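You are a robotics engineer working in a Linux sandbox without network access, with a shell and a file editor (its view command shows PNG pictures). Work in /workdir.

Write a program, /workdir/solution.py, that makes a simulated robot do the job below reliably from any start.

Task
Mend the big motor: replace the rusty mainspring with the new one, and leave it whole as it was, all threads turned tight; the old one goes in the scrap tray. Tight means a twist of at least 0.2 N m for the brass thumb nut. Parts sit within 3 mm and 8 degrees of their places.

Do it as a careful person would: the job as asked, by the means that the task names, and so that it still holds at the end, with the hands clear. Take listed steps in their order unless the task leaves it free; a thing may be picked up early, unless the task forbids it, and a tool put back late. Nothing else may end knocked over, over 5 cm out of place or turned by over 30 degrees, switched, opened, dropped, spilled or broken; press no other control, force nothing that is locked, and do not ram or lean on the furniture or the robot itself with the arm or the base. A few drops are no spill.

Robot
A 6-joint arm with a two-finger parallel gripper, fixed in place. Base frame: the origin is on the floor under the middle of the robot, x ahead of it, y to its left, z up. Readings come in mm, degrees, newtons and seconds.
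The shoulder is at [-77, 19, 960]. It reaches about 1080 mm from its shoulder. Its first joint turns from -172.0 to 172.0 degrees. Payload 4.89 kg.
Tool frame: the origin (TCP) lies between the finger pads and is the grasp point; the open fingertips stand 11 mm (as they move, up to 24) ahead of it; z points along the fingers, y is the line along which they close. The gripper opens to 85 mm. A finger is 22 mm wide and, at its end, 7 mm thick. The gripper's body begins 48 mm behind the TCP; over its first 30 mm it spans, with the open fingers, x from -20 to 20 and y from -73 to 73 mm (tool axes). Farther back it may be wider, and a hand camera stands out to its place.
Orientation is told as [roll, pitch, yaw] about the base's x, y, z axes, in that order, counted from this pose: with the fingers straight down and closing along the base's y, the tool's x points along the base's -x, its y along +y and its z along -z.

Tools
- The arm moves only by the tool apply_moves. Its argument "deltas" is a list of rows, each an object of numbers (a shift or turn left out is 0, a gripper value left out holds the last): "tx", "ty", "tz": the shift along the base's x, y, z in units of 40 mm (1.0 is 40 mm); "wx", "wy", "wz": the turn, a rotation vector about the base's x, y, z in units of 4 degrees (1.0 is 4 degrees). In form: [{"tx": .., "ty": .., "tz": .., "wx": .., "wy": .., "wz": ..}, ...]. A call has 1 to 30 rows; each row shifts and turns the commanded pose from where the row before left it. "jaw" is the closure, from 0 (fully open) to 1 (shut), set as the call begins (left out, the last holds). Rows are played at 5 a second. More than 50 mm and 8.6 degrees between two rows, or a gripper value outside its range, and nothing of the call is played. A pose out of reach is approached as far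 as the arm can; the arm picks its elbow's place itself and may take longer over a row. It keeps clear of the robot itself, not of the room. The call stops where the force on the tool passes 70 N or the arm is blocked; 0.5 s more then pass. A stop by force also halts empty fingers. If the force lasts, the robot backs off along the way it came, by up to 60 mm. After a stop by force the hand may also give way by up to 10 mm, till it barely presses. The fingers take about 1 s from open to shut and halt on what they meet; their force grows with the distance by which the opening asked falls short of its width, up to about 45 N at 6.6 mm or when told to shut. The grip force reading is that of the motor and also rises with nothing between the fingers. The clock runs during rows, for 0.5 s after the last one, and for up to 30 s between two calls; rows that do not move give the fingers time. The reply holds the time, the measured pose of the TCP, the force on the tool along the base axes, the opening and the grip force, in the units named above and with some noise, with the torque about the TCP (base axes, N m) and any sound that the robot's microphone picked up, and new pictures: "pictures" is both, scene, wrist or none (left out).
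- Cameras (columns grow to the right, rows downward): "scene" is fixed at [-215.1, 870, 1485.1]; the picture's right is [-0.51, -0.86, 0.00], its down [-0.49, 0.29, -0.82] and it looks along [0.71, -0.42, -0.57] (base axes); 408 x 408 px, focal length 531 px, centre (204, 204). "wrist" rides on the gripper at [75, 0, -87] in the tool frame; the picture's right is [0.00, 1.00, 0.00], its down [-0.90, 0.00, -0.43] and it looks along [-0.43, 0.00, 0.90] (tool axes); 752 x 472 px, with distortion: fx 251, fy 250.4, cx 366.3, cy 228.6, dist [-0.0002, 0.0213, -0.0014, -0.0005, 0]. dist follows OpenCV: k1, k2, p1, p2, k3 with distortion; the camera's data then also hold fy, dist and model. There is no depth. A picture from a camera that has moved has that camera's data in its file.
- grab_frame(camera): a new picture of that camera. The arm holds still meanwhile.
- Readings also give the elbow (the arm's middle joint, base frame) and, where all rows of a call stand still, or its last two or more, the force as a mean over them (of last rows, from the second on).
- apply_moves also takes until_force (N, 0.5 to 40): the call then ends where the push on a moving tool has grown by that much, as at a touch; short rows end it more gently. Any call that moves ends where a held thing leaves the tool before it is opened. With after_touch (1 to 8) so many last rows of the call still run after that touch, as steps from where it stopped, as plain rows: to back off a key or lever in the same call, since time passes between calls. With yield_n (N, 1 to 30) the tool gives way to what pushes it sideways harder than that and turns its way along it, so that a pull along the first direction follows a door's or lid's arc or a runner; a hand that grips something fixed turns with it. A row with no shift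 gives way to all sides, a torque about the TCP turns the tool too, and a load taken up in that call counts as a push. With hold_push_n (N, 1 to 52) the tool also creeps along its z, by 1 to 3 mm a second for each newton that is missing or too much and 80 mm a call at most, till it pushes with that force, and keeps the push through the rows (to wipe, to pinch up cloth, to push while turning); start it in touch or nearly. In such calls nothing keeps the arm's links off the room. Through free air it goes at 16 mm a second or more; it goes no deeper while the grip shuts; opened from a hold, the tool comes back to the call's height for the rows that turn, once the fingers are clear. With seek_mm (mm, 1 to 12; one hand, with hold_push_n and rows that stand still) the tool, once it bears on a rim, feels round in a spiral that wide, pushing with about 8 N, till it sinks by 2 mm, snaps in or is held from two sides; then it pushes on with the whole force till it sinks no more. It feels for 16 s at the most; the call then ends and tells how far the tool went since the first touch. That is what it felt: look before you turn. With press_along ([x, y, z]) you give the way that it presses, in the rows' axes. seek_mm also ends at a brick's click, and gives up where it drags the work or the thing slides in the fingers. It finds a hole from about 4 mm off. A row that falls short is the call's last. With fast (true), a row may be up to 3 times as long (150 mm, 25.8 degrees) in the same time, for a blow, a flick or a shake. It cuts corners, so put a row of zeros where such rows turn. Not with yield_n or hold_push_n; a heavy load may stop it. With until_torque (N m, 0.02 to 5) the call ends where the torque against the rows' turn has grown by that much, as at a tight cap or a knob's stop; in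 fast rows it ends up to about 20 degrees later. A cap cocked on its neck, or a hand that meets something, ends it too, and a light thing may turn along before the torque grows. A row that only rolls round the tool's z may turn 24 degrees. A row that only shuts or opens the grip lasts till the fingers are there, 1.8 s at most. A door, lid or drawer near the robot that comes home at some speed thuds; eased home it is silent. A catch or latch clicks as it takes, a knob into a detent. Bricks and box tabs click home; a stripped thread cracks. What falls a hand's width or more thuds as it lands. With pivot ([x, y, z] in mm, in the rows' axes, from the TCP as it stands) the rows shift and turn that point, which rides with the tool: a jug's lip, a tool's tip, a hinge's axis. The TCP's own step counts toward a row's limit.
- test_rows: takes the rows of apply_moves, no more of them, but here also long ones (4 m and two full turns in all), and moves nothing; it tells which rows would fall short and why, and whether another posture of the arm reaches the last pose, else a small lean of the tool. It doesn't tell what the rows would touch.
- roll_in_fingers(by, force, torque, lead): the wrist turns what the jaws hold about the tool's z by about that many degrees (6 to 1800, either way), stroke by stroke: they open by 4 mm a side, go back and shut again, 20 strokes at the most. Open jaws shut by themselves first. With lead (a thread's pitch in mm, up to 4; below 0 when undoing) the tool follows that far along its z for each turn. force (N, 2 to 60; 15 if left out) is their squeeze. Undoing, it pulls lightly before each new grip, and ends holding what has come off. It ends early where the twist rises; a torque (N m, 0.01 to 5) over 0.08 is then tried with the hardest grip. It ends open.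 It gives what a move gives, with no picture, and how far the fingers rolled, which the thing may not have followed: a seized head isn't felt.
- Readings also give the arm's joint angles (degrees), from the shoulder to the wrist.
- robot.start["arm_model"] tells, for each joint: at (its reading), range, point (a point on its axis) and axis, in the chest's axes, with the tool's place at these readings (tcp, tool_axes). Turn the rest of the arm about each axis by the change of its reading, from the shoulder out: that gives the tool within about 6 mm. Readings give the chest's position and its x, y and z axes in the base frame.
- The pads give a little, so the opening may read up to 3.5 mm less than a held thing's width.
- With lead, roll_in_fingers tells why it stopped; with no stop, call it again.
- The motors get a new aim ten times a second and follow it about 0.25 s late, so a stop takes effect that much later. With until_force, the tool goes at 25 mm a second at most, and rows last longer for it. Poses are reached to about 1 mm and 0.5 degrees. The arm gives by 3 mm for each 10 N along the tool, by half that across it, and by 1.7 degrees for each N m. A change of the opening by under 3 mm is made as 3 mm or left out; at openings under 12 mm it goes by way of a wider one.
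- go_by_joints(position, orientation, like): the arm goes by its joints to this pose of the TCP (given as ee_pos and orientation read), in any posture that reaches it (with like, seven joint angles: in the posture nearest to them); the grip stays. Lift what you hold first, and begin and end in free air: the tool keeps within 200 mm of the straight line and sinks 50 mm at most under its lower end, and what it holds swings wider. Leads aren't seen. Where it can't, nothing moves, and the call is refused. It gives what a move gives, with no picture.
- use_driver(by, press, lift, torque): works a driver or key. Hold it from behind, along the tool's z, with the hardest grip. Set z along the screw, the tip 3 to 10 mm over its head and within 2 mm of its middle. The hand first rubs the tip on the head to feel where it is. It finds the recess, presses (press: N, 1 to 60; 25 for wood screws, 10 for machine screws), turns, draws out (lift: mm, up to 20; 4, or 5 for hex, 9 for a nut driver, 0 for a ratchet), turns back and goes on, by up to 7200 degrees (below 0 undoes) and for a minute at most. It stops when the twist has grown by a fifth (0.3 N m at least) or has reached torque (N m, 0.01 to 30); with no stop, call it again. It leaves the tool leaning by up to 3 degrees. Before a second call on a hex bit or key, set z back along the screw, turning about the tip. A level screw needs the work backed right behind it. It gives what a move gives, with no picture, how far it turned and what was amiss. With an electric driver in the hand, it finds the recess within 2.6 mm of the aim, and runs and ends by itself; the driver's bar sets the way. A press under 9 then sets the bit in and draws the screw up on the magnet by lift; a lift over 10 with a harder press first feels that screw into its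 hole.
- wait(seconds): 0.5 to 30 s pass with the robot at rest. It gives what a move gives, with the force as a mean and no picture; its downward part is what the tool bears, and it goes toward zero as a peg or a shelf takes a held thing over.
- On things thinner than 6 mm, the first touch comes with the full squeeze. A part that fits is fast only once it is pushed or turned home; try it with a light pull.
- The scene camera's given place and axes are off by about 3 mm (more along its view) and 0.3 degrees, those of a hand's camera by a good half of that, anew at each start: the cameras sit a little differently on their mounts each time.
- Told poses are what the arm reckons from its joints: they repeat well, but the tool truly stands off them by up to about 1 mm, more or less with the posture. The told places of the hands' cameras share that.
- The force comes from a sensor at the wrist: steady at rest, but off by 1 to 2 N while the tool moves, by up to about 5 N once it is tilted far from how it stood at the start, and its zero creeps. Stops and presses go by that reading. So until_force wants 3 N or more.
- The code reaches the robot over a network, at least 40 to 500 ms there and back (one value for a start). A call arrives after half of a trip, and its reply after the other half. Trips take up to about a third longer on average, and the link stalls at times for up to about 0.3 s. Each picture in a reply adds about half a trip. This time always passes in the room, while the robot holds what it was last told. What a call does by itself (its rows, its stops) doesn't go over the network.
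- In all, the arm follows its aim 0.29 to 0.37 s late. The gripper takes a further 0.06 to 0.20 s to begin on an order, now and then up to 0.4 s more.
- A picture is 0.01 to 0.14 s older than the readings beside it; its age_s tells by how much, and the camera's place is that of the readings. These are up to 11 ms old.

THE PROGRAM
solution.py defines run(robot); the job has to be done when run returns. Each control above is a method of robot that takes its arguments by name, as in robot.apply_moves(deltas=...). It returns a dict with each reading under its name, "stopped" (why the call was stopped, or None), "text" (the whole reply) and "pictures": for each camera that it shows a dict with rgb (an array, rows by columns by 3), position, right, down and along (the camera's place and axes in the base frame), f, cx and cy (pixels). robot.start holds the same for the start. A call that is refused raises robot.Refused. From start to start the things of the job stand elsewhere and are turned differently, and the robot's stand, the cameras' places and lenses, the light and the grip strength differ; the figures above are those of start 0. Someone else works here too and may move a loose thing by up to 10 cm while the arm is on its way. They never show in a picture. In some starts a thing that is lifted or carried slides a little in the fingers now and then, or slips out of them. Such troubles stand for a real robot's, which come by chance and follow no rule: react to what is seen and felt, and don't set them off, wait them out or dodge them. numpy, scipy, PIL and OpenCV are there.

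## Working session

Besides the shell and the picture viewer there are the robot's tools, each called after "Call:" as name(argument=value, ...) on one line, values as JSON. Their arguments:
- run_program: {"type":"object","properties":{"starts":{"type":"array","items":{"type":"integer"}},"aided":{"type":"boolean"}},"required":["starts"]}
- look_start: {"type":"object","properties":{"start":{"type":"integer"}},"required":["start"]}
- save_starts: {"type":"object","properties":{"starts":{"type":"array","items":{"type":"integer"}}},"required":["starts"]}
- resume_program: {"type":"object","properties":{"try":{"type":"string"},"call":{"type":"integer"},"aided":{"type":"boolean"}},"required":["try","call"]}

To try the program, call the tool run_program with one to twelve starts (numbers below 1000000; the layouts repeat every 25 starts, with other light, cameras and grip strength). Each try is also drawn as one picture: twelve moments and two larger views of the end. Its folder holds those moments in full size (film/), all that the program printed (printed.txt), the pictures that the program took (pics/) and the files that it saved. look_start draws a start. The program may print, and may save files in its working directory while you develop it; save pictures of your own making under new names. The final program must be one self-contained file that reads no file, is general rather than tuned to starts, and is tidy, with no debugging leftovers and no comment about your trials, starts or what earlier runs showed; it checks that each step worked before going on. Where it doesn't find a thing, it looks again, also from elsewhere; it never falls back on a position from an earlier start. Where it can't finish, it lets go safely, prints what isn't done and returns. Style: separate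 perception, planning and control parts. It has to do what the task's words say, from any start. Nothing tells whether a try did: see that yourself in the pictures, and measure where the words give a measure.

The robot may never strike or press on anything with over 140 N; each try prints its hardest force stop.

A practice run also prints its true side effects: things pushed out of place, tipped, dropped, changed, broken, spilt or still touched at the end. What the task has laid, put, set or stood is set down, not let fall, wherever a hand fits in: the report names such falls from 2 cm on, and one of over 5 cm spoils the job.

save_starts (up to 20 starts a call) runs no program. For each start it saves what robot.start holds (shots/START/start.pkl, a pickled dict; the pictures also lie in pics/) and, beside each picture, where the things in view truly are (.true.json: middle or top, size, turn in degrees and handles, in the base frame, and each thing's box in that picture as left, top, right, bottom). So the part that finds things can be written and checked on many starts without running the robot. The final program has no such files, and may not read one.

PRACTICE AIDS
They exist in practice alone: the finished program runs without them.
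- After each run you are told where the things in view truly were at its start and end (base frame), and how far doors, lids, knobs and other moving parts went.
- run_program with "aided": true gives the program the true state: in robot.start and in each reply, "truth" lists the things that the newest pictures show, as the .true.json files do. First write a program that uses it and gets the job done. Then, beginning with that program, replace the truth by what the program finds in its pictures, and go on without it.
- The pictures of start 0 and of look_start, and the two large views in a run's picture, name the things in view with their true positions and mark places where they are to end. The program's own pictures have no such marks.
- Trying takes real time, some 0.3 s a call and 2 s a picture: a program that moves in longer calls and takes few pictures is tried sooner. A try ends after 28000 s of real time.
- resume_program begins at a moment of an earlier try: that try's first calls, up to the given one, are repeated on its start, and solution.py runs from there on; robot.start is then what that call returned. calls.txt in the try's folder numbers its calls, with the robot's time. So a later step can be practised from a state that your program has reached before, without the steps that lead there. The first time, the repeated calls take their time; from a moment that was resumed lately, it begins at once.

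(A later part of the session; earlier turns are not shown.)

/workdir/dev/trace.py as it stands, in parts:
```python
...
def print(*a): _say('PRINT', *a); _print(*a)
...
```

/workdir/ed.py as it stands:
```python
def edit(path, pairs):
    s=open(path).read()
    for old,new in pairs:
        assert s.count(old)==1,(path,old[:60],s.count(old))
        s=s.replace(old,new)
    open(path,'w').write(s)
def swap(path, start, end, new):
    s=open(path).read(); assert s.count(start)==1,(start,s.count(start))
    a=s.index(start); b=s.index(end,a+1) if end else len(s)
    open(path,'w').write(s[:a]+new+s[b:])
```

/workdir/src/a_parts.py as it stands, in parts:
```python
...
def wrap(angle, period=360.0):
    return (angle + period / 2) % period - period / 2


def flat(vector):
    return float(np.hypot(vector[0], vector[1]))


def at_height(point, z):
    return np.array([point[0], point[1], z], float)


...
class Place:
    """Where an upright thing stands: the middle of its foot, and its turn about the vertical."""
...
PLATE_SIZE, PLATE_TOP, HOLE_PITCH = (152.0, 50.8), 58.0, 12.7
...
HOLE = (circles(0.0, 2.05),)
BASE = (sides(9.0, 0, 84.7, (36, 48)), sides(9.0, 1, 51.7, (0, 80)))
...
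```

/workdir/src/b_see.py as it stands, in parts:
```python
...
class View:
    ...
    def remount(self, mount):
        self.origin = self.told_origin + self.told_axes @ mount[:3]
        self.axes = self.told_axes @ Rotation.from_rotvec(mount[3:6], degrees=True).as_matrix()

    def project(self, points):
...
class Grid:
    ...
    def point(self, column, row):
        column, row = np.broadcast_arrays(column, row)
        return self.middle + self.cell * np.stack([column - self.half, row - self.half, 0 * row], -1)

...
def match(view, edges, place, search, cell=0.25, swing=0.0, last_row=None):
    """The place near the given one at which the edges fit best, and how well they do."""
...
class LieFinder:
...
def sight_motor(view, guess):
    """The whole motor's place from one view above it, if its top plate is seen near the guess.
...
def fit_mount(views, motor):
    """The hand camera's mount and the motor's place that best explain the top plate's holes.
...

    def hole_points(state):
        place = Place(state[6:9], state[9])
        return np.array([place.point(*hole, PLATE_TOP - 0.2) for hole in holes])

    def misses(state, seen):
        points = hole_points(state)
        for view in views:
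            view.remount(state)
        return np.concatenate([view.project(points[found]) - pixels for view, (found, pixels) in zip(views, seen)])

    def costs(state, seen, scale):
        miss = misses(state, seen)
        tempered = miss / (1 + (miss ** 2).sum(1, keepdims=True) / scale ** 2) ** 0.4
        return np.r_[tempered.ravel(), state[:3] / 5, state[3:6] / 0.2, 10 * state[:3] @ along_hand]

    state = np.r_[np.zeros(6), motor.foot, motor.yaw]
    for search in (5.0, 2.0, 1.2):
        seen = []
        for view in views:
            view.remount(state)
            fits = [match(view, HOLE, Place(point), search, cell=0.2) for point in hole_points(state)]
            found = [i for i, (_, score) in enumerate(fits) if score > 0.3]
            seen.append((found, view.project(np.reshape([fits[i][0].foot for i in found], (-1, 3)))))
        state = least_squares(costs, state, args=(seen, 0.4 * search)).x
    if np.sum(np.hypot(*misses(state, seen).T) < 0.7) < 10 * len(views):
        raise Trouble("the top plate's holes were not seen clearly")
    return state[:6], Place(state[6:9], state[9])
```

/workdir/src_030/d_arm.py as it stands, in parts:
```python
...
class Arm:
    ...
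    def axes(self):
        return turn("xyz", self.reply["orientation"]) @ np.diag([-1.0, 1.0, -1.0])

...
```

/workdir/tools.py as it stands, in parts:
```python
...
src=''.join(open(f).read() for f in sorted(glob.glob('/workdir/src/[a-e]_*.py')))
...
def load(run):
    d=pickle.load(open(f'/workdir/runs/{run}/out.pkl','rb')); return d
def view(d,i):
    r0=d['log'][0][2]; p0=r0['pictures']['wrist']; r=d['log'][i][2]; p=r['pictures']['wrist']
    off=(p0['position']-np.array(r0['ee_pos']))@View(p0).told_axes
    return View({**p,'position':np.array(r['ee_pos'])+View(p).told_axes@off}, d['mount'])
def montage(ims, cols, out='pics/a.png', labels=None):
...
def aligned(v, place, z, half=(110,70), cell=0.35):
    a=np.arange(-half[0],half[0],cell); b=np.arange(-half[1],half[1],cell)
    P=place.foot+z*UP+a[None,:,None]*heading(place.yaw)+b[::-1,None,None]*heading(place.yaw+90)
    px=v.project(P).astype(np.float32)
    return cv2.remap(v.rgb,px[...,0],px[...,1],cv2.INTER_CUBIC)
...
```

Call:
run_program(starts=[64,65,66,67,68,69,70,71,72,73,74,75], aided=true)

```text
start 64: the program ran to its end; ended at 1683 s after 492 calls; force stops 0; side effects: none; picture: runs/031_start64/film.png
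truly, at the start (base frame, mm): new mainspring middle [669.0, 347.0, 769.0], turned -119.0 degrees; brass train wheel middle [620.0, 504.0, 795.0], turned -45.0 degrees; green top plate middle [612.0, 513.0, 812.0], turned -45.0 degrees; brass thumb nut middle [567.0, 558.0, 824.0], turned -45.0 degrees; brass thumb nut middle [657.0, 468.0, 824.0], turned -45.0 degrees; black winding knob middle [595.0, 530.0, 832.0], turned -45.0 degrees; rusty mainspring middle [595.0, 530.0, 785.0], turned -45.0 degrees; scrap tray top [820.0, 297.0, 764.0], turned -45.0 degrees
truly, at the end (base frame, mm): new mainspring middle [594.0, 530.0, 785.0], turned -119.0 degrees; brass train wheel middle [620.0, 504.0, 795.0], turned -45.0 degrees; green top plate middle [611.0, 513.0, 812.0], turned -45.0 degrees; brass thumb nut middle [567.0, 558.0, 824.0], turned 25.0 degrees; brass thumb nut middle [656.0, 468.0, 824.0], turned -16.0 degrees; black winding knob middle [595.0, 530.0, 832.0], turned -45.0 degrees; rusty mainspring middle [821.0, 297.0, 773.0], turned -135.0 degrees; scrap tray top [820.0, 297.0, 764.0], turned -45.0 degrees; big clockwork motor middle [612.0, 513.0, 798.0], turned -45.0 degrees; zero button middle [845.0, 570.0, 783.0], slid to -0.0 (shut 0.0, open 3.0); tachometer spindle middle [791.0, 653.0, 770.0], turned to -0.0 degrees (shut 0.0, open 360.0); hand tachometer middle [834.0, 586.0, 772.0], turned 123.0 degrees; broken mainspring middle [855.0, 462.0, 764.0], turned -45.0 degrees; scrap tray middle [820.0, 297.0, 772.0], turned -45.0 degrees; cork work board middle [640.0, 804.0, 764.0], turned -43.0 degrees; black lead plug middle [859.0, 732.0, 767.0], turned -45.0 degrees
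truly, parts that move: zero button slides from 0 (shut) to 3 (open) mm: -0 at the start, -0 to -0 on the way, -0 at the end; tachometer spindle turns from 0 (shut) to 360 (open) degrees: -0 at the start, -0 to -0 on the way, -0 at the end; tachometer pointer turns from 0 (shut) to 270 (open) degrees: 0 at the start, 0 to 0 on the way, 0 at the end; smooth black clockwork motor winding square turns from 0 (shut) to -360 (open) degrees: 0 at the start, 0 to 0 on the way, 0 at the end; smooth black clockwork motor drive shaft turns from 0 (shut) to 360 (open) degrees: 0 at the start, 0 to 0 on the way, 0 at the end; kitchen scale tare button slides from 0 (shut) to 2 (open) mm: -0 at the start, -0 to -0 on the way, -0 at the end; smooth black motor brake lever turns from 0 (shut) to -22 (open) degrees: 0 at the start, 0 to 0 on the way, 0 at the end; smooth black motor reversing lever turns from 0 (shut) to -20 (open) degrees: 0 at the start, 0 to 0 on the way, 0 at the end
the second thumb nut slipped out of the fingers; trying again
The motor is mended.

start 65: the program ran to its end; ended at 1643 s after 461 calls; force stops 0; side effects: none; picture: runs/031_start65/film.png
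truly, at the start (base frame, mm): new mainspring middle [580.0, 525.0, 769.0], turned 56.0 degrees; green top plate middle [612.0, 654.0, 812.0], turned -45.0 degrees; brass thumb nut middle [567.0, 699.0, 824.0], turned -45.0 degrees; brass thumb nut middle [657.0, 609.0, 824.0], turned -45.0 degrees; black winding knob middle [595.0, 671.0, 832.0], turned -45.0 degrees; rusty mainspring middle [595.0, 671.0, 785.0], turned -45.0 degrees; scrap tray top [820.0, 438.0, 764.0], turned -45.0 degrees
truly, at the end (base frame, mm): new mainspring middle [594.0, 671.0, 785.0], turned 57.0 degrees; brass train wheel middle [620.0, 645.0, 795.0], turned -44.0 degrees; green top plate middle [611.0, 654.0, 812.0], turned -45.0 degrees; brass thumb nut middle [566.0, 699.0, 824.0], turned 47.0 degrees; brass thumb nut middle [656.0, 609.0, 824.0], turned 25.0 degrees; black winding knob middle [594.0, 671.0, 832.0], turned -45.0 degrees; rusty mainspring middle [820.0, 439.0, 773.0], turned -135.0 degrees; scrap tray top [820.0, 438.0, 764.0], turned -45.0 degrees; big clockwork motor middle [611.0, 654.0, 798.0], turned -45.0 degrees; tachometer spindle middle [791.0, 794.0, 770.0], turned to -0.0 degrees (shut 0.0, open 360.0); hand tachometer middle [834.0, 728.0, 772.0], turned 123.0 degrees; broken mainspring middle [855.0, 603.0, 764.0], turned -45.0 degrees; scrap tray middle [820.0, 438.0, 772.0], turned -45.0 degrees; cork work board middle [640.0, 944.0, 764.0], turned -44.0 degrees; black lead plug middle [859.0, 874.0, 767.0], turned -45.0 degrees
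truly, parts that move: tachometer pointer turns from 0 (shut) to 270 (open) degrees: 0 at the start, 0 to 0 on the way, 0 at the end; zero button slides from 0 (shut) to 3 (open) mm: -0 at the start, -0 to -0 on the way, -0 at the end; tachometer spindle turns from 0 (shut) to 360 (open) degrees: -0 at the start, -0 to -0 on the way, -0 at the end; kitchen scale tare button slides from 0 (shut) to 2 (open) mm: -0 at the start, -0 to -0 on the way, -0 at the end
The motor is mended.

start 66: the program ran to its end; ended at 1762 s after 488 calls; force stops 0; side effects: none; picture: runs/031_start66/film.png
truly, at the start (base frame, mm): new mainspring middle [833.0, 511.0, 769.0], turned 71.0 degrees; brass train wheel middle [656.0, 610.0, 795.0], turned -45.0 degrees; green top plate middle [647.0, 619.0, 812.0], turned -45.0 degrees; brass thumb nut middle [602.0, 664.0, 824.0], turned -45.0 degrees; brass thumb nut middle [692.0, 574.0, 824.0], turned -45.0 degrees; black winding knob middle [630.0, 636.0, 832.0], turned -45.0 degrees; rusty mainspring middle [630.0, 636.0, 785.0], turned -45.0 degrees; scrap tray top [749.0, 407.0, 764.0], turned 52.0 degrees
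truly, at the end (base frame, mm): new mainspring middle [629.0, 636.0, 785.0], turned 131.0 degrees; brass train wheel middle [655.0, 610.0, 795.0], turned 18.0 degrees; green top plate middle [646.0, 619.0, 812.0], turned -45.0 degrees; brass thumb nut middle [601.0, 664.0, 824.0], turned 179.0 degrees; brass thumb nut middle [691.0, 574.0, 824.0], turned 25.0 degrees; black winding knob middle [629.0, 636.0, 832.0], turned -45.0 degrees; rusty mainspring middle [750.0, 405.0, 773.0], turned 143.0 degrees; scrap tray top [749.0, 407.0, 764.0], turned 52.0 degrees; big clockwork motor middle [646.0, 619.0, 798.0], turned -45.0 degrees; scrap tray middle [749.0, 407.0, 772.0], turned 52.0 degrees; zero button middle [881.0, 676.0, 783.0], slid to -0.0 (shut 0.0, open 3.0); tachometer spindle middle [827.0, 759.0, 770.0], turned to -0.0 degrees (shut 0.0, open 360.0); hand tachometer middle [870.0, 692.0, 772.0], turned 123.0 degrees; broken mainspring middle [891.0, 568.0, 764.0], turned -45.0 degrees; cork work board middle [675.0, 909.0, 764.0], turned -44.0 degrees; black lead plug middle [895.0, 838.0, 767.0], turned -45.0 degrees
truly, parts that move: tachometer spindle turns from 0 (shut) to 360 (open) degrees: -0 at the start, -0 to -0 on the way, -0 at the end; tachometer pointer turns from 0 (shut) to 270 (open) degrees: 0 at the start, 0 to 0 on the way, 0 at the end; zero button slides from 0 (shut) to 3 (open) mm: -0 at the start, -0 to -0 on the way, -0 at the end; kitchen scale tare button slides from 0 (shut) to 2 (open) mm: -0 at the start, -0 to -0 on the way, -0 at the end; smooth black clockwork motor winding square turns from 0 (shut) to -360 (open) degrees: 0 at the start, 0 to 0 on the way, 0 at the end; smooth black clockwork motor drive shaft turns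 from 0 (shut) to 360 (open) degrees: 0 at the start, 0 to 0 on the way, 0 at the end; electric motor reversing lever turns from 0 (shut) to 28 (open) degrees: 0 at the start, 0 to 0 on the way, 0 at the end; outer terminal nut turns from 0 (shut) to 360 (open) degrees: -0 at the start, -0 to -0 on the way, -0 at the end
the train wheel is no longer where it was; trying again
The motor is mended.

start 67: the program ran to its end; ended at 1764 s after 465 calls; force stops 0; side effects: none; picture: runs/031_start67/film.png
truly, at the start (base frame, mm): new mainspring middle [711.0, 367.0, 769.0], turned -148.0 degrees; brass train wheel middle [656.0, 539.0, 795.0], turned -45.0 degrees; green top plate middle [647.0, 548.0, 812.0], turned -45.0 degrees; brass thumb nut middle [602.0, 593.0, 824.0], turned -45.0 degrees; brass thumb nut middle [692.0, 503.0, 824.0], turned -45.0 degrees; black winding knob middle [630.0, 565.0, 832.0], turned -45.0 degrees; rusty mainspring middle [630.0, 565.0, 785.0], turned -45.0 degrees; scrap tray top [856.0, 332.0, 764.0], turned -45.0 degrees
truly, at the end (base frame, mm): new mainspring middle [630.0, 565.0, 785.0], turned -89.0 degrees; brass train wheel middle [655.0, 539.0, 795.0], turned -46.0 degrees; green top plate middle [646.0, 548.0, 812.0], turned -45.0 degrees; brass thumb nut middle [602.0, 593.0, 824.0], turned 20.0 degrees; brass thumb nut middle [691.0, 503.0, 824.0], turned 25.0 degrees; black winding knob middle [630.0, 565.0, 832.0], turned -45.0 degrees; rusty mainspring middle [855.0, 333.0, 773.0], turned -135.0 degrees; scrap tray top [856.0, 332.0, 764.0], turned -45.0 degrees; big clockwork motor middle [647.0, 548.0, 798.0], turned -45.0 degrees; zero button middle [881.0, 605.0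, 783.0], slid to -0.0 (shut 0.0, open 3.0); tachometer spindle middle [827.0, 688.0, 770.0], turned to -0.0 degrees (shut 0.0, open 360.0); hand tachometer middle [870.0, 622.0, 772.0], turned 123.0 degrees; broken mainspring middle [891.0, 497.0, 764.0], turned -45.0 degrees; scrap tray middle [856.0, 332.0, 772.0], turned -45.0 degrees; cork work board middle [675.0, 838.0, 764.0], turned -44.0 degrees; black lead plug middle [895.0, 767.0, 767.0], turned -45.0 degrees
truly, parts that move: tachometer spindle turns from 0 (shut) to 360 (open) degrees: -0 at the start, -0 to -0 on the way, -0 at the end; zero button slides from 0 (shut) to 3 (open) mm: -0 at the start, -0 to -0 on the way, -0 at the end; tachometer pointer turns from 0 (shut) to 270 (open) degrees: 0 at the start, 0 to 0 on the way, 0 at the end; smooth black clockwork motor winding square turns from 0 (shut) to -360 (open) degrees: 0 at the start, 0 to 0 on the way, 0 at the end; smooth black clockwork motor drive shaft turns from 0 (shut) to 360 (open) degrees: 0 at the start, 0 to 0 on the way, 0 at the end; kitchen scale tare button slides from 0 (shut) to 2 (open) mm: -0 at the start, -0 to -0 on the way, -0 at the end; electric motor reversing lever turns from 0 (shut) to 28 (open) degrees: 0 at the start, 0 to 0 on the way, 0 at the end; smooth black motor brake lever turns from 0 (shut) to -22 (open) degrees: 0 at the start, 0 to 0 on the way, 0 at the end
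the new mainspring is no longer where it was; trying again
The motor is mended.

start 68: the program ran to its end; ended at 1647 s after 483 calls; force stops 0; side effects: none; picture: runs/031_start68/film.png
truly, at the start (base frame, mm): new mainspring middle [647.0, 530.0, 769.0], turned 58.0 degrees; green top plate middle [541.0, 654.0, 812.0], turned -45.0 degrees; brass thumb nut middle [496.0, 699.0, 824.0], turned -45.0 degrees; brass thumb nut middle [586.0, 609.0, 824.0], turned -45.0 degrees; black winding knob middle [524.0, 671.0, 832.0], turned -45.0 degrees; rusty mainspring middle [524.0, 671.0, 785.0], turned -45.0 degrees; scrap tray top [750.0, 438.0, 764.0], turned -45.0 degrees
truly, at the end (base frame, mm): new mainspring middle [524.0, 671.0, 785.0], turned 58.0 degrees; brass train wheel middle [550.0, 645.0, 795.0], turned -45.0 degrees; green top plate middle [541.0, 654.0, 812.0], turned -45.0 degrees; brass thumb nut middle [496.0, 699.0, 824.0], turned 46.0 degrees; brass thumb nut middle [585.0, 608.0, 824.0], turned 44.0 degrees; black winding knob middle [524.0, 671.0, 832.0], turned -45.0 degrees; rusty mainspring middle [749.0, 438.0, 773.0], turned -135.0 degrees; scrap tray top [750.0, 438.0, 764.0], turned -45.0 degrees; big clockwork motor middle [541.0, 654.0, 798.0], turned -45.0 degrees; tachometer spindle middle [721.0, 794.0, 770.0], turned to -0.0 degrees (shut 0.0, open 360.0); hand tachometer middle [764.0, 728.0, 772.0], turned 123.0 degrees; broken mainspring middle [785.0, 603.0, 764.0], turned -45.0 degrees; scrap tray middle [750.0, 438.0, 772.0], turned -45.0 degrees; cork work board middle [569.0, 944.0, 764.0], turned -44.0 degrees; black lead plug middle [789.0, 874.0, 767.0], turned -45.0 degrees
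truly, parts that move: tachometer pointer turns from 0 (shut) to 270 (open) degrees: 0 at the start, 0 to 0 on the way, 0 at the end; tachometer spindle turns from 0 (shut) to 360 (open) degrees: -0 at the start, -0 to -0 on the way, -0 at the end; zero button slides from 0 (shut) to 3 (open) mm: -0 at the start, -0 to -0 on the way, -0 at the end; kitchen scale tare button slides from 0 (shut) to 2 (open) mm: -0 at the start, -0 to -0 on the way, -0 at the end; smooth black clockwork motor winding square turns from 0 (shut) to -360 (open) degrees: 0 at the start, 0 to 0 on the way, 0 at the end; smooth black clockwork motor drive shaft turns from 0 (shut) to 360 (open) degrees: 0 at the start, 0 to 0 on the way, 0 at the end; electric motor reversing lever turns from 0 (shut) to 28 (open) degrees: 0 at the start, 0 to 0 on the way, 0 at the end; smooth black motor brake lever turns from 0 (shut) to -22 (open) degrees: 0 at the start, 0 to 0 on the way, 0 at the end
The motor is mended.

start 69: the program ran to its end; ended at 1659 s after 461 calls; force stops 0; side effects: none; picture: runs/031_start69/film.png
truly, at the start (base frame, mm): new mainspring middle [610.0, 413.0, 769.0], turned -110.0 degrees; brass train wheel middle [550.0, 575.0, 795.0], turned -45.0 degrees; green top plate middle [541.0, 584.0, 812.0], turned -45.0 degrees; brass thumb nut middle [496.0, 628.0, 824.0], turned -45.0 degrees; brass thumb nut middle [586.0, 539.0, 824.0], turned -45.0 degrees; black winding knob middle [524.0, 601.0, 832.0], turned -45.0 degrees; rusty mainspring middle [524.0, 601.0, 785.0], turned -45.0 degrees; scrap tray top [749.0, 368.0, 764.0], turned -45.0 degrees
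truly, at the end (base frame, mm): new mainspring middle [524.0, 601.0, 785.0], turned -110.0 degrees; brass train wheel middle [549.0, 575.0, 795.0], turned -45.0 degrees; green top plate middle [541.0, 584.0, 812.0], turned -45.0 degrees; brass thumb nut middle [496.0, 628.0, 824.0], turned 50.0 degrees; brass thumb nut middle [585.0, 538.0, 824.0], turned 25.0 degrees; black winding knob middle [523.0, 600.0, 832.0], turned -45.0 degrees; rusty mainspring middle [749.0, 368.0, 773.0], turned -135.0 degrees; scrap tray top [749.0, 368.0, 764.0], turned -45.0 degrees; big clockwork motor middle [540.0, 583.0, 798.0], turned -45.0 degrees; tachometer spindle middle [720.0, 724.0, 770.0], turned to -0.0 degrees (shut 0.0, open 360.0); hand tachometer middle [763.0, 657.0, 772.0], turned 123.0 degrees; broken mainspring middle [784.0, 533.0, 764.0], turned -45.0 degrees; scrap tray middle [749.0, 368.0, 772.0], turned -45.0 degrees; cork work board middle [569.0, 875.0, 764.0], turned -43.0 degrees; black lead plug middle [788.0, 803.0, 767.0], turned -45.0 degrees
truly, parts that move: zero button slides from 0 (shut) to 3 (open) mm: -0 at the start, -0 to -0 on the way, -0 at the end; kitchen scale tare button slides from 0 (shut) to 2 (open) mm: -0 at the start, -0 to -0 on the way, -0 at the end; tachometer pointer turns from 0 (shut) to 270 (open) degrees: 0 at the start, 0 to 0 on the way, 0 at the end; tachometer spindle turns from 0 (shut) to 360 (open) degrees: -0 at the start, -0 to -0 on the way, -0 at the end; smooth black clockwork motor winding square turns from 0 (shut) to -360 (open) degrees: 0 at the start, 0 to 0 on the way, 0 at the end; smooth black clockwork motor drive shaft turns from 0 (shut) to 360 (open) degrees: 0 at the start, 0 to 0 on the way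, 0 at the end; smooth black motor brake lever turns from 0 (shut) to -22 (open) degrees: 0 at the start, 0 to 0 on the way, 0 at the end; smooth black motor reversing lever turns from 0 (shut) to -20 (open) degrees: 0 at the start, 0 to 0 on the way, 0 at the end
The motor is mended.

start 70: the program ran to its end; ended at 1878 s after 535 calls; force stops 0; side effects: none; picture: runs/031_start70/film.png
truly, at the start (base frame, mm): new mainspring middle [726.0, 517.0, 769.0], turned 179.0 degrees; brass train wheel middle [585.0, 610.0, 795.0], turned -45.0 degrees; green top plate middle [576.0, 619.0, 812.0], turned -45.0 degrees; brass thumb nut middle [531.0, 664.0, 824.0], turned -45.0 degrees; brass thumb nut middle [621.0, 574.0, 824.0], turned -45.0 degrees; black winding knob middle [559.0, 636.0, 832.0], turned -45.0 degrees; rusty mainspring middle [559.0, 636.0, 785.0], turned -45.0 degrees; scrap tray top [785.0, 403.0, 764.0], turned -45.0 degrees
truly, at the end (base frame, mm): new mainspring middle [559.0, 636.0, 785.0], turned 179.0 degrees; brass train wheel middle [584.0, 609.0, 795.0], turned -45.0 degrees; green top plate middle [576.0, 618.0, 812.0], turned -46.0 degrees; brass thumb nut middle [531.0, 663.0, 824.0], turned 43.0 degrees; brass thumb nut middle [620.0, 573.0, 824.0], turned 21.0 degrees; black winding knob middle [559.0, 635.0, 832.0], turned -35.0 degrees; rusty mainspring middle [785.0, 403.0, 773.0], turned -135.0 degrees; scrap tray top [785.0, 403.0, 764.0], turned -45.0 degrees; big clockwork motor middle [576.0, 618.0, 798.0], turned -45.0 degrees; tachometer spindle middle [756.0, 759.0, 770.0], turned to -0.0 degrees (shut 0.0, open 360.0); hand tachometer middle [799.0, 692.0, 772.0], turned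 123.0 degrees; broken mainspring middle [820.0, 568.0, 764.0], turned -45.0 degrees; scrap tray middle [785.0, 403.0, 772.0], turned -45.0 degrees; cork work board middle [605.0, 909.0, 764.0], turned -44.0 degrees; black lead plug middle [824.0, 838.0, 767.0], turned -45.0 degrees
truly, parts that move: tachometer spindle turns from 0 (shut) to 360 (open) degrees: -0 at the start, -0 to -0 on the way, -0 at the end; tachometer pointer turns from 0 (shut) to 270 (open) degrees: 0 at the start, 0 to 0 on the way, 0 at the end; zero button slides from 0 (shut) to 3 (open) mm: -0 at the start, -0 to -0 on the way, -0 at the end; smooth black clockwork motor winding square turns from 0 (shut) to -360 (open) degrees: 0 at the start, 0 to 0 on the way, 0 at the end; smooth black clockwork motor drive shaft turns from 0 (shut) to 360 (open) degrees: 0 at the start, 0 to 0 on the way, 0 at the end; kitchen scale tare button slides from 0 (shut) to 2 (open) mm: -0 at the start, -0 to -0 on the way, -0 at the end; electric motor reversing lever turns from 0 (shut) to 28 (open) degrees: 0 at the start, 0 to 0 on the way, 0 at the end; smooth black motor brake lever turns from 0 (shut) to -22 (open) degrees: 0 at the start, 0 to 0 on the way, 0 at the end
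the top plate slipped out of the fingers; trying again
The motor is mended.

start 71: the program ran to its end; ended at 1658 s after 481 calls; force stops 0; side effects: none; picture: runs/031_start71/film.png
truly, at the start (base frame, mm): new mainspring middle [739.0, 440.0, 769.0], turned 13.0 degrees; ratchet wheel middle [630.0, 565.0, 804.0], turned -45.0 degrees; brass train wheel middle [656.0, 539.0, 795.0], turned -45.0 degrees; green top plate middle [647.0, 548.0, 812.0], turned -45.0 degrees; brass thumb nut middle [602.0, 593.0, 824.0], turned -45.0 degrees; brass thumb nut middle [692.0, 503.0, 824.0], turned -45.0 degrees; black winding knob middle [630.0, 565.0, 832.0], turned -45.0 degrees; rusty mainspring middle [630.0, 565.0, 785.0], turned -45.0 degrees; scrap tray top [824.0, 352.0, 764.0], turned 43.0 degrees
truly, at the end (base frame, mm): new mainspring middle [630.0, 565.0, 785.0], turned 9.0 degrees; brass train wheel middle [655.0, 539.0, 795.0], turned -45.0 degrees; green top plate middle [646.0, 548.0, 812.0], turned -45.0 degrees; brass thumb nut middle [602.0, 593.0, 824.0], turned 23.0 degrees; brass thumb nut middle [691.0, 503.0, 824.0], turned 26.0 degrees; black winding knob middle [629.0, 565.0, 832.0], turned -45.0 degrees; rusty mainspring middle [824.0, 352.0, 773.0], turned 133.0 degrees; scrap tray top [824.0, 352.0, 764.0], turned 43.0 degrees; big clockwork motor middle [646.0, 548.0, 798.0], turned -45.0 degrees; zero button middle [881.0, 605.0, 783.0], slid to -0.0 (shut 0.0, open 3.0); tachometer spindle middle [827.0, 688.0, 770.0], turned to -0.0 degrees (shut 0.0, open 360.0); hand tachometer middle [870.0, 622.0, 772.0], turned 123.0 degrees; broken mainspring middle [891.0, 497.0, 764.0], turned -45.0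 degrees; scrap tray middle [824.0, 352.0, 772.0], turned 43.0 degrees; cork work board middle [675.0, 838.0, 764.0], turned -44.0 degrees; black lead plug middle [895.0, 767.0, 767.0], turned -45.0 degrees
truly, parts that move: zero button slides from 0 (shut) to 3 (open) mm: -0 at the start, -0 to -0 on the way, -0 at the end; tachometer spindle turns from 0 (shut) to 360 (open) degrees: -0 at the start, -0 to -0 on the way, -0 at the end; tachometer pointer turns from 0 (shut) to 270 (open) degrees: 0 at the start, 0 to 0 on the way, 0 at the end; smooth black clockwork motor winding square turns from 0 (shut) to -360 (open) degrees: 0 at the start, 0 to 0 on the way, 0 at the end; smooth black clockwork motor drive shaft turns from 0 (shut) to 360 (open) degrees: 0 at the start, 0 to 0 on the way, 0 at the end; kitchen scale tare button slides from 0 (shut) to 2 (open) mm: -0 at the start, -0 to -0 on the way, -0 at the end; electric motor reversing lever turns from 0 (shut) to 28 (open) degrees: 0 at the start, 0 to 0 on the way, 0 at the end; smooth black motor brake lever turns from 0 (shut) to -22 (open) degrees: 0 at the start, 0 to 0 on the way, 0 at the end
The motor is mended.

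start 72: the program ran to its end; ended at 421 s after 178 calls; force stops 0; side effects: none; picture: runs/031_start72/film.png
truly, at the start (base frame, mm): new mainspring middle [532.0, 752.0, 769.0], turned 95.0 degrees; green top plate middle [612.0, 583.0, 812.0], turned -45.0 degrees; brass thumb nut middle [567.0, 628.0, 824.0], turned -45.0 degrees; brass thumb nut middle [657.0, 538.0, 824.0], turned -45.0 degrees; black winding knob middle [595.0, 600.0, 832.0], turned -45.0 degrees; rusty mainspring middle [595.0, 600.0, 785.0], turned -45.0 degrees; scrap tray top [820.0, 368.0, 764.0], turned -45.0 degrees
truly, at the end (base frame, mm): new mainspring middle [532.0, 752.0, 769.0], turned 95.0 degrees; brass train wheel middle [620.0, 575.0, 795.0], turned -45.0 degrees; green top plate middle [612.0, 583.0, 812.0], turned -45.0 degrees; brass thumb nut middle [567.0, 628.0, 824.0], turned -45.0 degrees; brass thumb nut middle [657.0, 538.0, 824.0], turned -45.0 degrees; black winding knob middle [595.0, 600.0, 832.0], turned -45.0 degrees; rusty mainspring middle [595.0, 600.0, 785.0], turned -45.0 degrees; scrap tray top [820.0, 368.0, 764.0], turned -45.0 degrees; big clockwork motor middle [612.0, 583.0, 798.0], turned -45.0 degrees; zero button middle [845.0, 640.0, 783.0], slid to -0.0 (shut 0.0, open 3.0); tachometer spindle middle [791.0, 723.0, 770.0], turned to -0.0 degrees (shut 0.0, open 360.0); hand tachometer middle [834.0, 657.0, 772.0], turned 123.0 degrees; broken mainspring middle [855.0, 533.0, 764.0], turned -45.0 degrees; scrap tray middle [820.0, 368.0, 772.0], turned -45.0 degrees; cork work board middle [640.0, 873.0, 764.0], turned -44.0 degrees; black lead plug middle [859.0, 803.0, 767.0], turned -45.0 degrees
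truly, parts that move: zero button slides from 0 (shut) to 3 (open) mm: -0 at the start, -0 to -0 on the way, -0 at the end; kitchen scale tare button slides from 0 (shut) to 2 (open) mm: -0 at the start, -0 to -0 on the way, -0 at the end; tachometer spindle turns from 0 (shut) to 360 (open) degrees: -0 at the start, -0 to -0 on the way, -0 at the end; tachometer pointer turns from 0 (shut) to 270 (open) degrees: 0 at the start, 0 to 0 on the way, 0 at the end
the motor's base is not under its top plate; trying again
the motor's base is not under its top plate; trying again
the motor's base is not under its top plate; trying again
the motor's base is not under its top plate; trying again
the motor's base is not under its top plate; trying again
the motor's base is not under its top plate; trying again
the motor's base is not under its top plate; trying again
Stopped: the motor's base is not under its top plate. Not done: find the motor and the new mainspring; take off the winding knob; take off the first thumb nut; take off the second thumb nut; take off the top plate; take off the ratchet wheel; take off the train wheel; put the rusty mainspring in the scrap tray; put on the new mainspring; put on the train wheel; put on the ratchet wheel; put on the top plate; put on the second thumb nut; put on the first thumb nut; put on the winding knob.

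start 73: the program ran to its end; ended at 1737 s after 474 calls; force stops 0; side effects: none; picture: runs/031_start73/film.png
truly, at the start (base frame, mm): new mainspring middle [521.0, 526.0, 769.0], turned 2.0 degrees; brass train wheel middle [620.0, 575.0, 795.0], turned -45.0 degrees; green top plate middle [611.0, 584.0, 812.0], turned -45.0 degrees; brass thumb nut middle [566.0, 628.0, 824.0], turned -45.0 degrees; brass thumb nut middle [656.0, 539.0, 824.0], turned -45.0 degrees; black winding knob middle [594.0, 601.0, 832.0], turned -45.0 degrees; rusty mainspring middle [594.0, 601.0, 785.0], turned -45.0 degrees; scrap tray top [820.0, 368.0, 764.0], turned -45.0 degrees
truly, at the end (base frame, mm): new mainspring middle [594.0, 601.0, 785.0], turned 1.0 degrees; brass train wheel middle [620.0, 575.0, 795.0], turned -45.0 degrees; green top plate middle [611.0, 583.0, 812.0], turned -45.0 degrees; brass thumb nut middle [566.0, 628.0, 824.0], turned 74.0 degrees; brass thumb nut middle [656.0, 539.0, 824.0], turned 25.0 degrees; black winding knob middle [594.0, 600.0, 832.0], turned -30.0 degrees; rusty mainspring middle [819.0, 368.0, 773.0], turned -135.0 degrees; scrap tray top [820.0, 368.0, 764.0], turned -45.0 degrees; big clockwork motor middle [611.0, 583.0, 798.0], turned -45.0 degrees; zero button middle [845.0, 641.0, 783.0], slid to -0.0 (shut 0.0, open 3.0); tachometer spindle middle [791.0, 724.0, 770.0], turned to -0.0 degrees (shut 0.0, open 360.0); hand tachometer middle [834.0, 657.0, 772.0], turned 123.0 degrees; broken mainspring middle [855.0, 533.0, 764.0], turned -45.0 degrees; scrap tray middle [820.0, 368.0, 772.0], turned -45.0 degrees; cork work board middle [640.0, 874.0, 764.0], turned -44.0 degrees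; black lead plug middle [859.0, 803.0, 767.0], turned -45.0 degrees
truly, parts that move: zero button slides from 0 (shut) to 3 (open) mm: -0 at the start, -0 to -0 on the way, -0 at the end; tachometer spindle turns from 0 (shut) to 360 (open) degrees: -0 at the start, -0 to -0 on the way, -0 at the end; tachometer pointer turns from 0 (shut) to 270 (open) degrees: 0 at the start, 0 to 0 on the way, 0 at the end; smooth black clockwork motor winding square turns from 0 (shut) to -360 (open) degrees: 0 at the start, 0 to 0 on the way, 0 at the end; smooth black clockwork motor drive shaft turns from 0 (shut) to 360 (open) degrees: 0 at the start, 0 to 0 on the way, 0 at the end; kitchen scale tare button slides from 0 (shut) to 2 (open) mm: -0 at the start, -0 to -0 on the way, -0 at the end; electric motor reversing lever turns from 0 (shut) to 28 (open) degrees: 0 at the start, 0 to 0 on the way, 0 at the end; smooth black motor brake lever turns from 0 (shut) to -22 (open) degrees: 0 at the start, 0 to 0 on the way, 0 at the end
the first thumb nut is no longer where it was; trying again
The motor is mended.

start 74: the program ran to its end; ended at 1780 s after 506 calls; force stops 0; side effects: none; picture: runs/031_start74/film.png
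truly, at the start (base frame, mm): new mainspring middle [695.0, 487.0, 769.0], turned 77.0 degrees; brass train wheel middle [550.0, 575.0, 795.0], turned -45.0 degrees; green top plate middle [541.0, 584.0, 812.0], turned -45.0 degrees; brass thumb nut middle [496.0, 628.0, 824.0], turned -45.0 degrees; brass thumb nut middle [586.0, 539.0, 824.0], turned -45.0 degrees; black winding knob middle [524.0, 601.0, 832.0], turned -45.0 degrees; rusty mainspring middle [524.0, 601.0, 785.0], turned -45.0 degrees; scrap tray top [749.0, 368.0, 764.0], turned -45.0 degrees; big clockwork motor middle [541.0, 584.0, 798.0], turned -45.0 degrees
truly, at the end (base frame, mm): new mainspring middle [523.0, 601.0, 785.0], turned 76.0 degrees; brass train wheel middle [549.0, 575.0, 795.0], turned -46.0 degrees; green top plate middle [540.0, 584.0, 812.0], turned -45.0 degrees; brass thumb nut middle [496.0, 629.0, 824.0], turned 47.0 degrees; brass thumb nut middle [585.0, 538.0, 824.0], turned 129.0 degrees; black winding knob middle [523.0, 600.0, 832.0], turned -45.0 degrees; rusty mainspring middle [748.0, 368.0, 773.0], turned -135.0 degrees; scrap tray top [749.0, 368.0, 764.0], turned -45.0 degrees; big clockwork motor middle [540.0, 583.0, 798.0], turned -45.0 degrees; zero button middle [774.0, 641.0, 783.0], slid to -0.0 (shut 0.0, open 3.0); tachometer spindle middle [720.0, 724.0, 770.0], turned to -0.0 degrees (shut 0.0, open 360.0); hand tachometer middle [763.0, 657.0, 772.0], turned 123.0 degrees; broken mainspring middle [784.0, 533.0, 764.0], turned -45.0 degrees; scrap tray middle [749.0, 368.0, 772.0], turned -45.0 degrees; cork work board middle [570.0, 875.0, 764.0], turned -44.0 degrees; black lead plug middle [788.0, 803.0, 767.0], turned -45.0 degrees
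truly, parts that move: zero button slides from 0 (shut) to 3 (open) mm: -0 at the start, -0 to -0 on the way, -0 at the end; tachometer spindle turns from 0 (shut) to 360 (open) degrees: -0 at the start, -0 to -0 on the way, -0 at the end; tachometer pointer turns from 0 (shut) to 270 (open) degrees: 0 at the start, 0 to 0 on the way, 0 at the end; smooth black clockwork motor winding square turns from 0 (shut) to -360 (open) degrees: 0 at the start, 0 to 0 on the way, 0 at the end; kitchen scale tare button slides from 0 (shut) to 2 (open) mm: -0 at the start, -0 to -0 on the way, -0 at the end; smooth black motor reversing lever turns from 0 (shut) to -20 (open) degrees: 0 at the start, 0 to 0 on the way, 0 at the end; smooth black motor brake lever turns from 0 (shut) to -22 (open) degrees: 0 at the start, 0 to 0 on the way, 0 at the end
the top plate is no longer where it was; trying again
The motor is mended.

start 75: the program ran to its end; ended at 1863 s after 573 calls; force stops 0; side effects: none; picture: runs/031_start75/film.png
truly, at the start (base frame, mm): new mainspring middle [653.0, 514.0, 769.0], turned -103.0 degrees; brass train wheel middle [585.0, 681.0, 795.0], turned -45.0 degrees; green top plate middle [576.0, 689.0, 812.0], turned -45.0 degrees; brass thumb nut middle [531.0, 734.0, 824.0], turned -45.0 degrees; brass thumb nut middle [621.0, 645.0, 824.0], turned -45.0 degrees; black winding knob middle [559.0, 706.0, 832.0], turned -45.0 degrees; rusty mainspring middle [559.0, 706.0, 785.0], turned -45.0 degrees; scrap tray top [785.0, 474.0, 764.0], turned -45.0 degrees
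truly, at the end (base frame, mm): new mainspring middle [560.0, 706.0, 785.0], turned -102.0 degrees; brass train wheel middle [585.0, 681.0, 795.0], turned -46.0 degrees; green top plate middle [577.0, 689.0, 812.0], turned -45.0 degrees; brass thumb nut middle [531.0, 734.0, 824.0], turned -56.0 degrees; brass thumb nut middle [622.0, 644.0, 824.0], turned 42.0 degrees; black winding knob middle [559.0, 706.0, 832.0], turned -45.0 degrees; rusty mainspring middle [784.0, 474.0, 773.0], turned -136.0 degrees; scrap tray top [785.0, 474.0, 764.0], turned -45.0 degrees; big clockwork motor middle [576.0, 689.0, 798.0], turned -45.0 degrees; tachometer spindle middle [756.0, 830.0, 770.0], turned to -0.0 degrees (shut 0.0, open 360.0); hand tachometer middle [799.0, 763.0, 772.0], turned 123.0 degrees; broken mainspring middle [820.0, 639.0, 764.0], turned -45.0 degrees; scrap tray middle [785.0, 474.0, 772.0], turned -45.0 degrees; cork work board middle [605.0, 979.0, 764.0], turned -44.0 degrees; black lead plug middle [824.0, 909.0, 767.0], turned -45.0 degrees
truly, parts that move: tachometer spindle turns from 0 (shut) to 360 (open) degrees: -0 at the start, -0 to -0 on the way, -0 at the end; tachometer pointer turns from 0 (shut) to 270 (open) degrees: 0 at the start, 0 to 0 on the way, 0 at the end; zero button slides from 0 (shut) to 3 (open) mm: -0 at the start, -0 to -0 on the way, -0 at the end; kitchen scale tare button slides from 0 (shut) to 2 (open) mm: -0 at the start, -0 to -0 on the way, -0 at the end; smooth black clockwork motor winding square turns from 0 (shut) to -360 (open) degrees: 0 at the start, 0 to 0 on the way, 0 at the end; smooth black motor brake lever turns from 0 (shut) to -22 (open) degrees: 0 at the start, 0 to 0 on the way, 0 at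 the end; smooth black motor reversing lever turns from 0 (shut) to -20 (open) degrees: 0 at the start, 0 to 0 on the way, 0 at the end; electric motor reversing lever turns from 0 (shut) to 28 (open) degrees: 0 at the start, 0 to 0 on the way, 0 at the end
the train wheel slipped out of the fingers; trying again
the first thumb nut slipped out of the fingers; trying again
The motor is mended.
```

```bash
cd /workdir; head -14 runs/031_start72/trace.txt | cut -c1-200; cat > /tmp/y.py <<'EOF'
from tools import *
d=load('031_start72'); L=d['log']
idx=[i for i in range(16,30) if 'wrist' in (L[i][2].get('pictures') or {})]
print(idx, d['foot'], d['yaw'], d['mount'])
motor=Place(d['foot'],d['yaw'])
ims=[]
for i in idx[:2]:
    v=view(d,i)
    for search,swing in ((5.,2.),(110.,30.)):
        rough,s0=match(v,BASE,motor,search,cell=0.6+search/100,swing=swing); p,s=match(v,BASE,rough,1.5,cell=.25,swing=.9)
        print(i,L[i][2]['ee_pos'],search,(rough.foot-motor.foot).round(1),round(s0,2),(p.foot-motor.foot).round(1),round(p.yaw-motor.yaw,2),round(s,2))
    ims.append(aligned(v,motor,9.,(120,80),0.3))
montage(ims[:1]+[view(d,idx[0]).rgb],2)
EOF
python3 - < /tmp/y.py
```

```text
   4     8s   sight_motor ( (612.6 596.2 760.0 y135.78)) -> (609.5 580.5 760.0 y-44.93)
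  14    32s   fit_mount ((     ) (609.5 580.5 760.0 y-44.93)) -> ([-1.4, -1.5, -0.7, 0.0, 0.0, 0.0] (607.9 578.8 760.4 y-44.94))
  19    44s     feel ([-0.0, -0.0, -24.0] 4.00 1.00) True [631.7, 554.9, 842.7]  w 9.2
  20    46s   feel_top ( top plate) -> 0.80
  22    49s PRINT the motor's base is not under its top plate; trying again
  22    49s > recover ( the motor's base is not under its top plate)
  26    63s   sight_motor ( (612.7 596.2 760.0 y135.78)) -> (609.4 578.6 760.0 y-44.91)
  36    87s   fit_mount ((     ) (609.4 578.6 760.0 y-44.91)) -> ([-1.4, -1.5, -0.7, 0.0, 0.1, 0.0] (607.8 578.9 759.6 y-44.93))
  41    99s     feel ([-0.0, -0.0, -24.0] 4.00 1.00) True [631.7, 556.1, 842.6]  w 10.0
  42   100s   feel_top ( top plate) -> 1.41
  44   103s PRINT the motor's base is not under its top plate; trying again
  44   103s > recover ( the motor's base is not under its top plate)
  48   115s   sight_motor ( (611.9 595.6 760.0 y135.00)) -> (609.3 578.5 760.0 y-44.87)
  58   138s   fit_mount ((     ) (609.3 578.5 760.0 y-44.87)) -> ([-1.5, -1.4, -0.7, 0.0, 0.1, 0.0] (608.0 578.9 759.8 y-44.96))
[22, 26, 28] [608.0413774  578.95456141 761.15851319] 315.05245225567637 [-1.38249483 -0.84392403 -1.95480253  0.04604136  0.07419662  0.02538218]
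22 [579.0, 607.0, 900.8] 5.0 [ 5.2 -3.2  0. ] 0.0 [ 5.6 -3.   0. ] -2.97 0.35
22 [579.0, 607.0, 900.8] 110.0 [9.8 3.5 0. ] 0.78 [9.6 3.4 0. ] -0.02 0.82
26 [620.3, 603.7, 929.8] 5.0 [ 1.4 -0.4  0. ] 0.63 [ 1.4 -0.4  0. ] -0.18 0.67
26 [620.3, 603.7, 929.8] 110.0 [ 1.8 -0.1  0. ] 0.58 [ 1.4 -0.4  0. ] -0.19 0.66
```

View /workdir/pics/a.png

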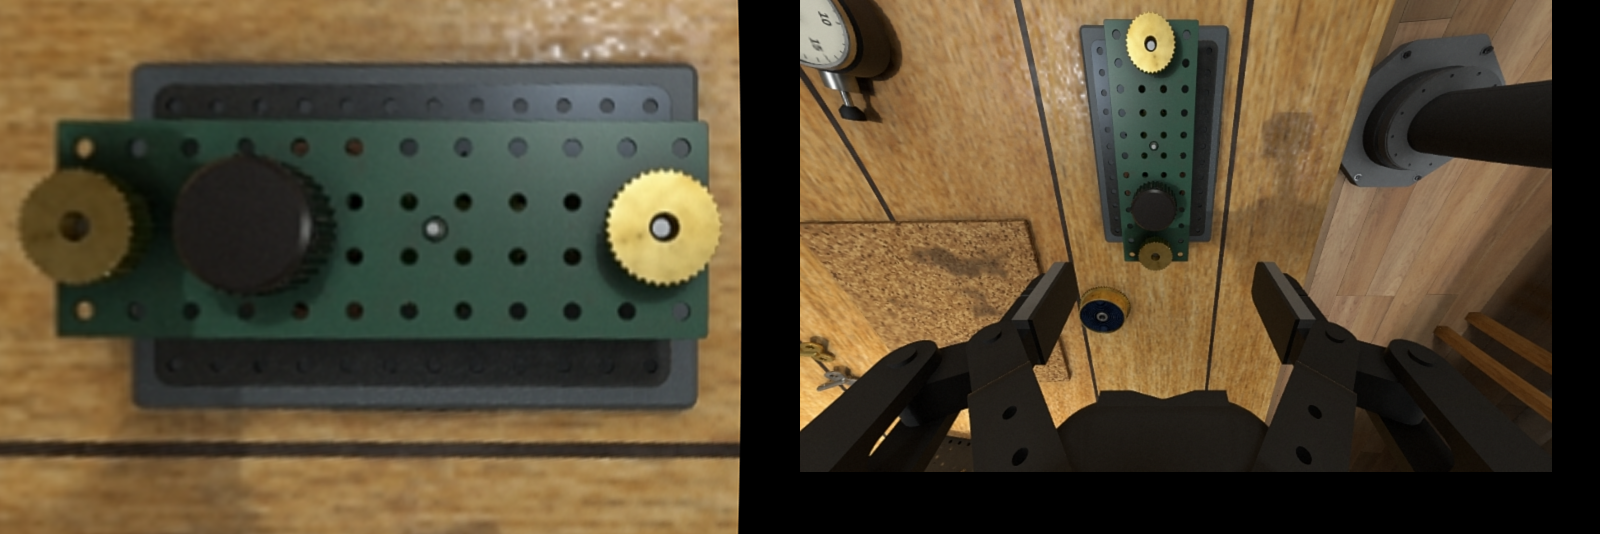

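```bash
cd /workdir; cat > /tmp/y.py <<'EOF'
from tools import *
d=load('031_start72'); L=d['log']; d['mount']=np.zeros(6)
true=Place(np.array([611.6,583.4,760.]),-45)
for i in (4,6,8,10,12,14):
    v=view(d,i); r=sight_motor(v,true)
    dd=r.foot-true.foot
    print(i,L[i][2]['ee_pos'],L[i][2]['orientation'],dd.round(1),round(wrap(r.yaw),1),'in cam',(dd@v.told_axes).round(1))
import re,os
for f in sorted(glob.glob('runs/0[123][0-9]_start*/trace.txt')):
    if int(f[5:8]) not in (17,18,22,23,30,31): continue
    m=[re.search(r'fit_mount.*-> \((\[.*?\])',l) for l in open(f)]; m=[x for x in m if x]
    print(m[-1][1].replace(' ',''),end=' ')
EOF
python3 - < /tmp/y.py
```

```text
4 [620.1, 603.3, 930.1] [0.0, 0.1, 47.0] [-2.1 -3.   0. ] -44.9 in cam [-0.5 -3.3 -1.5]
6 [616.9, 571.1, 877.4] [-0.2, -0.1, -52.8] [-4.   4.1  0. ] -45.0 in cam [-0.7 -5.1 -2.5]
8 [583.8, 622.7, 877.2] [0.2, 0.0, 37.0] [-3.  -2.5  0. ] -45.0 in cam [-0.2 -3.5 -1.7]
10 [653.5, 552.1, 877.5] [0.2, 0.0, 37.0] [-3.1 -2.4  0. ] -44.9 in cam [-0.  -3.5 -1.7]
12 [602.2, 590.4, 877.0] [-0.3, 0.1, 126.8] [ 3.4 -1.6  0. ] -45.0 in cam [-1.8 -3.  -1.4]
14 [597.1, 579.5, 877.1] [0.2, 0.0, -173.3] [3.7 2.9 0. ] -45.1 in cam [-2.4 -3.6 -1.7]
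[2.6,-0.5,-0.2,-0.0,0.1,-0.0] [2.6,0.7,0.3,-0.1,0.0,-0.1] [-0.7,-0.4,-0.2,0.0,0.1,-0.1] [1.6,-0.7,-0.3,0.0,-0.1,0.1] [-0.8,-1.8,-0.8,0.0,0.1,0.2] [1.0,0.9,0.4,0.1,0.1,-0.2] [0.8,-0.8,-0.4,-0.0,0.1,0.1] [0.7,1.8,0.9,-0.0,-0.1,-0.0] [-0.6,1.4,0.7,-0.0,0.2,-0.2] [0.4,0.8,0.4,-0.0,0.1,0.0] [2.0,0.6,0.3,0.0,0.0,0.0] [-0.5,1.0,0.5,0.0,0.1,0.1] [0.5,0.0,0.0,0.1,0.0,0.1] [1.5,-2.3,-1.1,0.0,0.1,0.1] [0.3,0.6,0.3,0.1,0.1,0.1] [-2.1,-0.1,-0.0,0.0,0.1,-0.0] [2.0,-2.3,-1.1,0.0,0.0,-0.1] [-1.0,-2.0,-0.9,-0.0,0.0,0.1] [1.7,1.3,0.6,0.0,0.0,0.0] [-2.6,-1.6,-0.7,-0.0,0.2,0.1] [1.0,-0.5,-0.2,0.0,-0.0,0.1] [-0.4,1.0,0.5,-0.0,-0.0,0.1] [-0.9,-1.8,-0.9,0.0,0.1,0.1] [2.1,0.6,0.3,0.1,0.0,0.0] [0.5,0.0,0.0,0.1,0.0,0.1] [1.4,-2.2,-1.1,0.1,0.1,0.2] [2.1,-2.5,-1.2,-0.0,-0.0,0.1] [1.1,-0.5,-0.2,0.0,-0.0,0.0] [-1.0,3.2,1.5,-0.0,0.0,0.0] [2.3,0.4,0.2,0.1,0.0,0.2] [-0.4,0.0,0.0,-0.0,0.1,0.1] [-0.3,-1.1,-0.5,0.1,0.0,-0.0] [1.1,-0.5,-0.2,0.0,-0.0,-0.0] [0.7,1.6,0.8,-0.1,0.1,-0.0] [2.2,2.0,1.0,-0.0,-0.1,-0.0] [-1.9,2.7,1.3,0.1,0.0,0.0] [-0.5,1.8,0.9,-0.1,0.1,0.0] [0.2,-1.0,-0.5,-0.1,-0.1,0.1] [-0.4,-0.9,-0.4,0.2,0.1,-0.0] [2.0,1.7,0.8,-0.1,0.1,0.1] [-2.2,-1.3,-0.6,0.0,0.1,0.0] [0.5,-2.2,-1.1,0.1,0.1,-0.1] [1.6,-1.5,-0.7,-0.0,0.0,-0.1] [2.9,0.3,0.1,0.1,0.1,0.0] [-0.0,-0.8,-0.4,0.0,0.1,0.0] [-0.7,0.1,0.0,0.0,0.1,0.1] [-0.8,-0.9,-0.4,-0.1,-0.1,0.1] [1.8,-2.2,-1.1,0.0,0.0,0.2] [2.7,-0.5,-0.2,0.1,0.1,-0.1] [0.3,0.1,0.0,-0.1,-0.0,0.1] [-1.4,-2.2,-1.0,-0.0,0.1,-0.0] [0.3,0.8,0.4,0.1,-0.0,0.0] [-2.4,0.9,0.4,0.1,0.0,0.1] [0.0,-1.0,-0.5,0.0,0.0,0.1] [1.4,-0.8,-0.4,-0.0,0.1,-0.0] [-0.4,-0.4,-0.2,-0.1,0.0,-0.0] [3.1,-1.8,-0.9,-0.0,0.0,0.2] [-1.1,0.6,0.3,0.0,0.1,0.0] [-0.4,-0.4,-0.2,0.1,-0.0,0.1] [-0.8,0.0,0.0,0.0,0.0,0.1] [-1.4,-1.4,-0.7,0.0,0.1,0.0] [1.6,-0.2,-0.1,-0.0,0.1,0.1] [1.5,0.4,0.2,0.0,-0.1,0.0] [1.9,2.2,1.0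,-0.0,-0.0,0.1] 
```

```bash
cd /workdir; cat > /tmp/x.py <<'EOF'
from ed import edit, swap
edit('src/b_see.py', [
('''    def hole_points(state):
        place = Place(state[6:9], state[9])
        return np.array([place.point(*hole, PLATE_TOP - 0.2) for hole in holes])

    def misses(state, seen):
        points = hole_points(state)
''','''    def hole_points(place):
        return np.array([place.point(*hole, PLATE_TOP - 0.2) for hole in holes])

    def misses(state, seen):
        points = hole_points(Place(state[6:9], state[9]))
'''),
('''    state = np.r_[np.zeros(6), motor.foot, motor.yaw]
    for search in (5.0, 2.0, 1.2):
        seen = []
        for view in views:
            view.remount(state)
            fits = [match(view, HOLE, Place(point), search, cell=0.2) for point in hole_points(state)]
''','''    seen = [(slice(None), view.project(hole_points(sight_motor(view, motor) or motor))) for view in views]
    state = least_squares(costs, np.r_[np.zeros(6), motor.foot, motor.yaw], args=(seen, 8.0)).x
    for search in (4.0, 2.0, 1.2):
        seen, points = [], hole_points(Place(state[6:9], state[9]))
        for view in views:
            view.remount(state)
            fits = [match(view, HOLE, Place(point), search, cell=0.2) for point in points]
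'''),
])
EOF
python3 - < /tmp/x.py; cat > /tmp/y.py <<'EOF'
from tools import *
import re,os,time
exec(src.replace("    if np.sum(np.hypot(*misses(state, seen).T) < 0.7)","    globals()['INL']=[int((np.hypot(*(v.project(hole_points(Place(state[6:9],state[9]))[f])-p).T)<0.7).sum()) for v,(f,p) in zip(views,seen)]\n    if np.sum(np.hypot(*misses(state, seen).T) < 0.7)"))
for f in sorted(glob.glob('runs/0[123][0-9]_start*/trace.txt')):
    run=f[5:-10]
    if int(run[:3]) not in (22,23,30,31) or not os.path.exists(f'runs/{run}/out.pkl'): continue
    d=load(run); d['mount']=np.zeros(6); L=d['log']
    true=np.array([t for t in L[0][2]['truth'] if t['name']=='green top plate'][0]['centre'])
    n=[int(l.split()[0]) for l in open(f) if 'fit_mount' in l][0]
    idx=[i for i in range(1,n+1) if 'wrist' in (L[i][2].get('pictures') or {})][-6:]
    views=[view(d,i) for i in idx]; t=time.time()
    m0=sight_motor(views[0],Place(at_height(true,760.),-45))
    each=[sight_motor(v,m0) for v in views]
    mount,m=fit_mount(views,m0)
    print(run,mount[:3].round(1),(m.foot-true)[:2].round(1),INL,[e and round(flat(e.foot-true)) for e in each],round(time.time()-t))
EOF
timeout 570 python3 - < /tmp/y.py
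```

```text
(no output)
```

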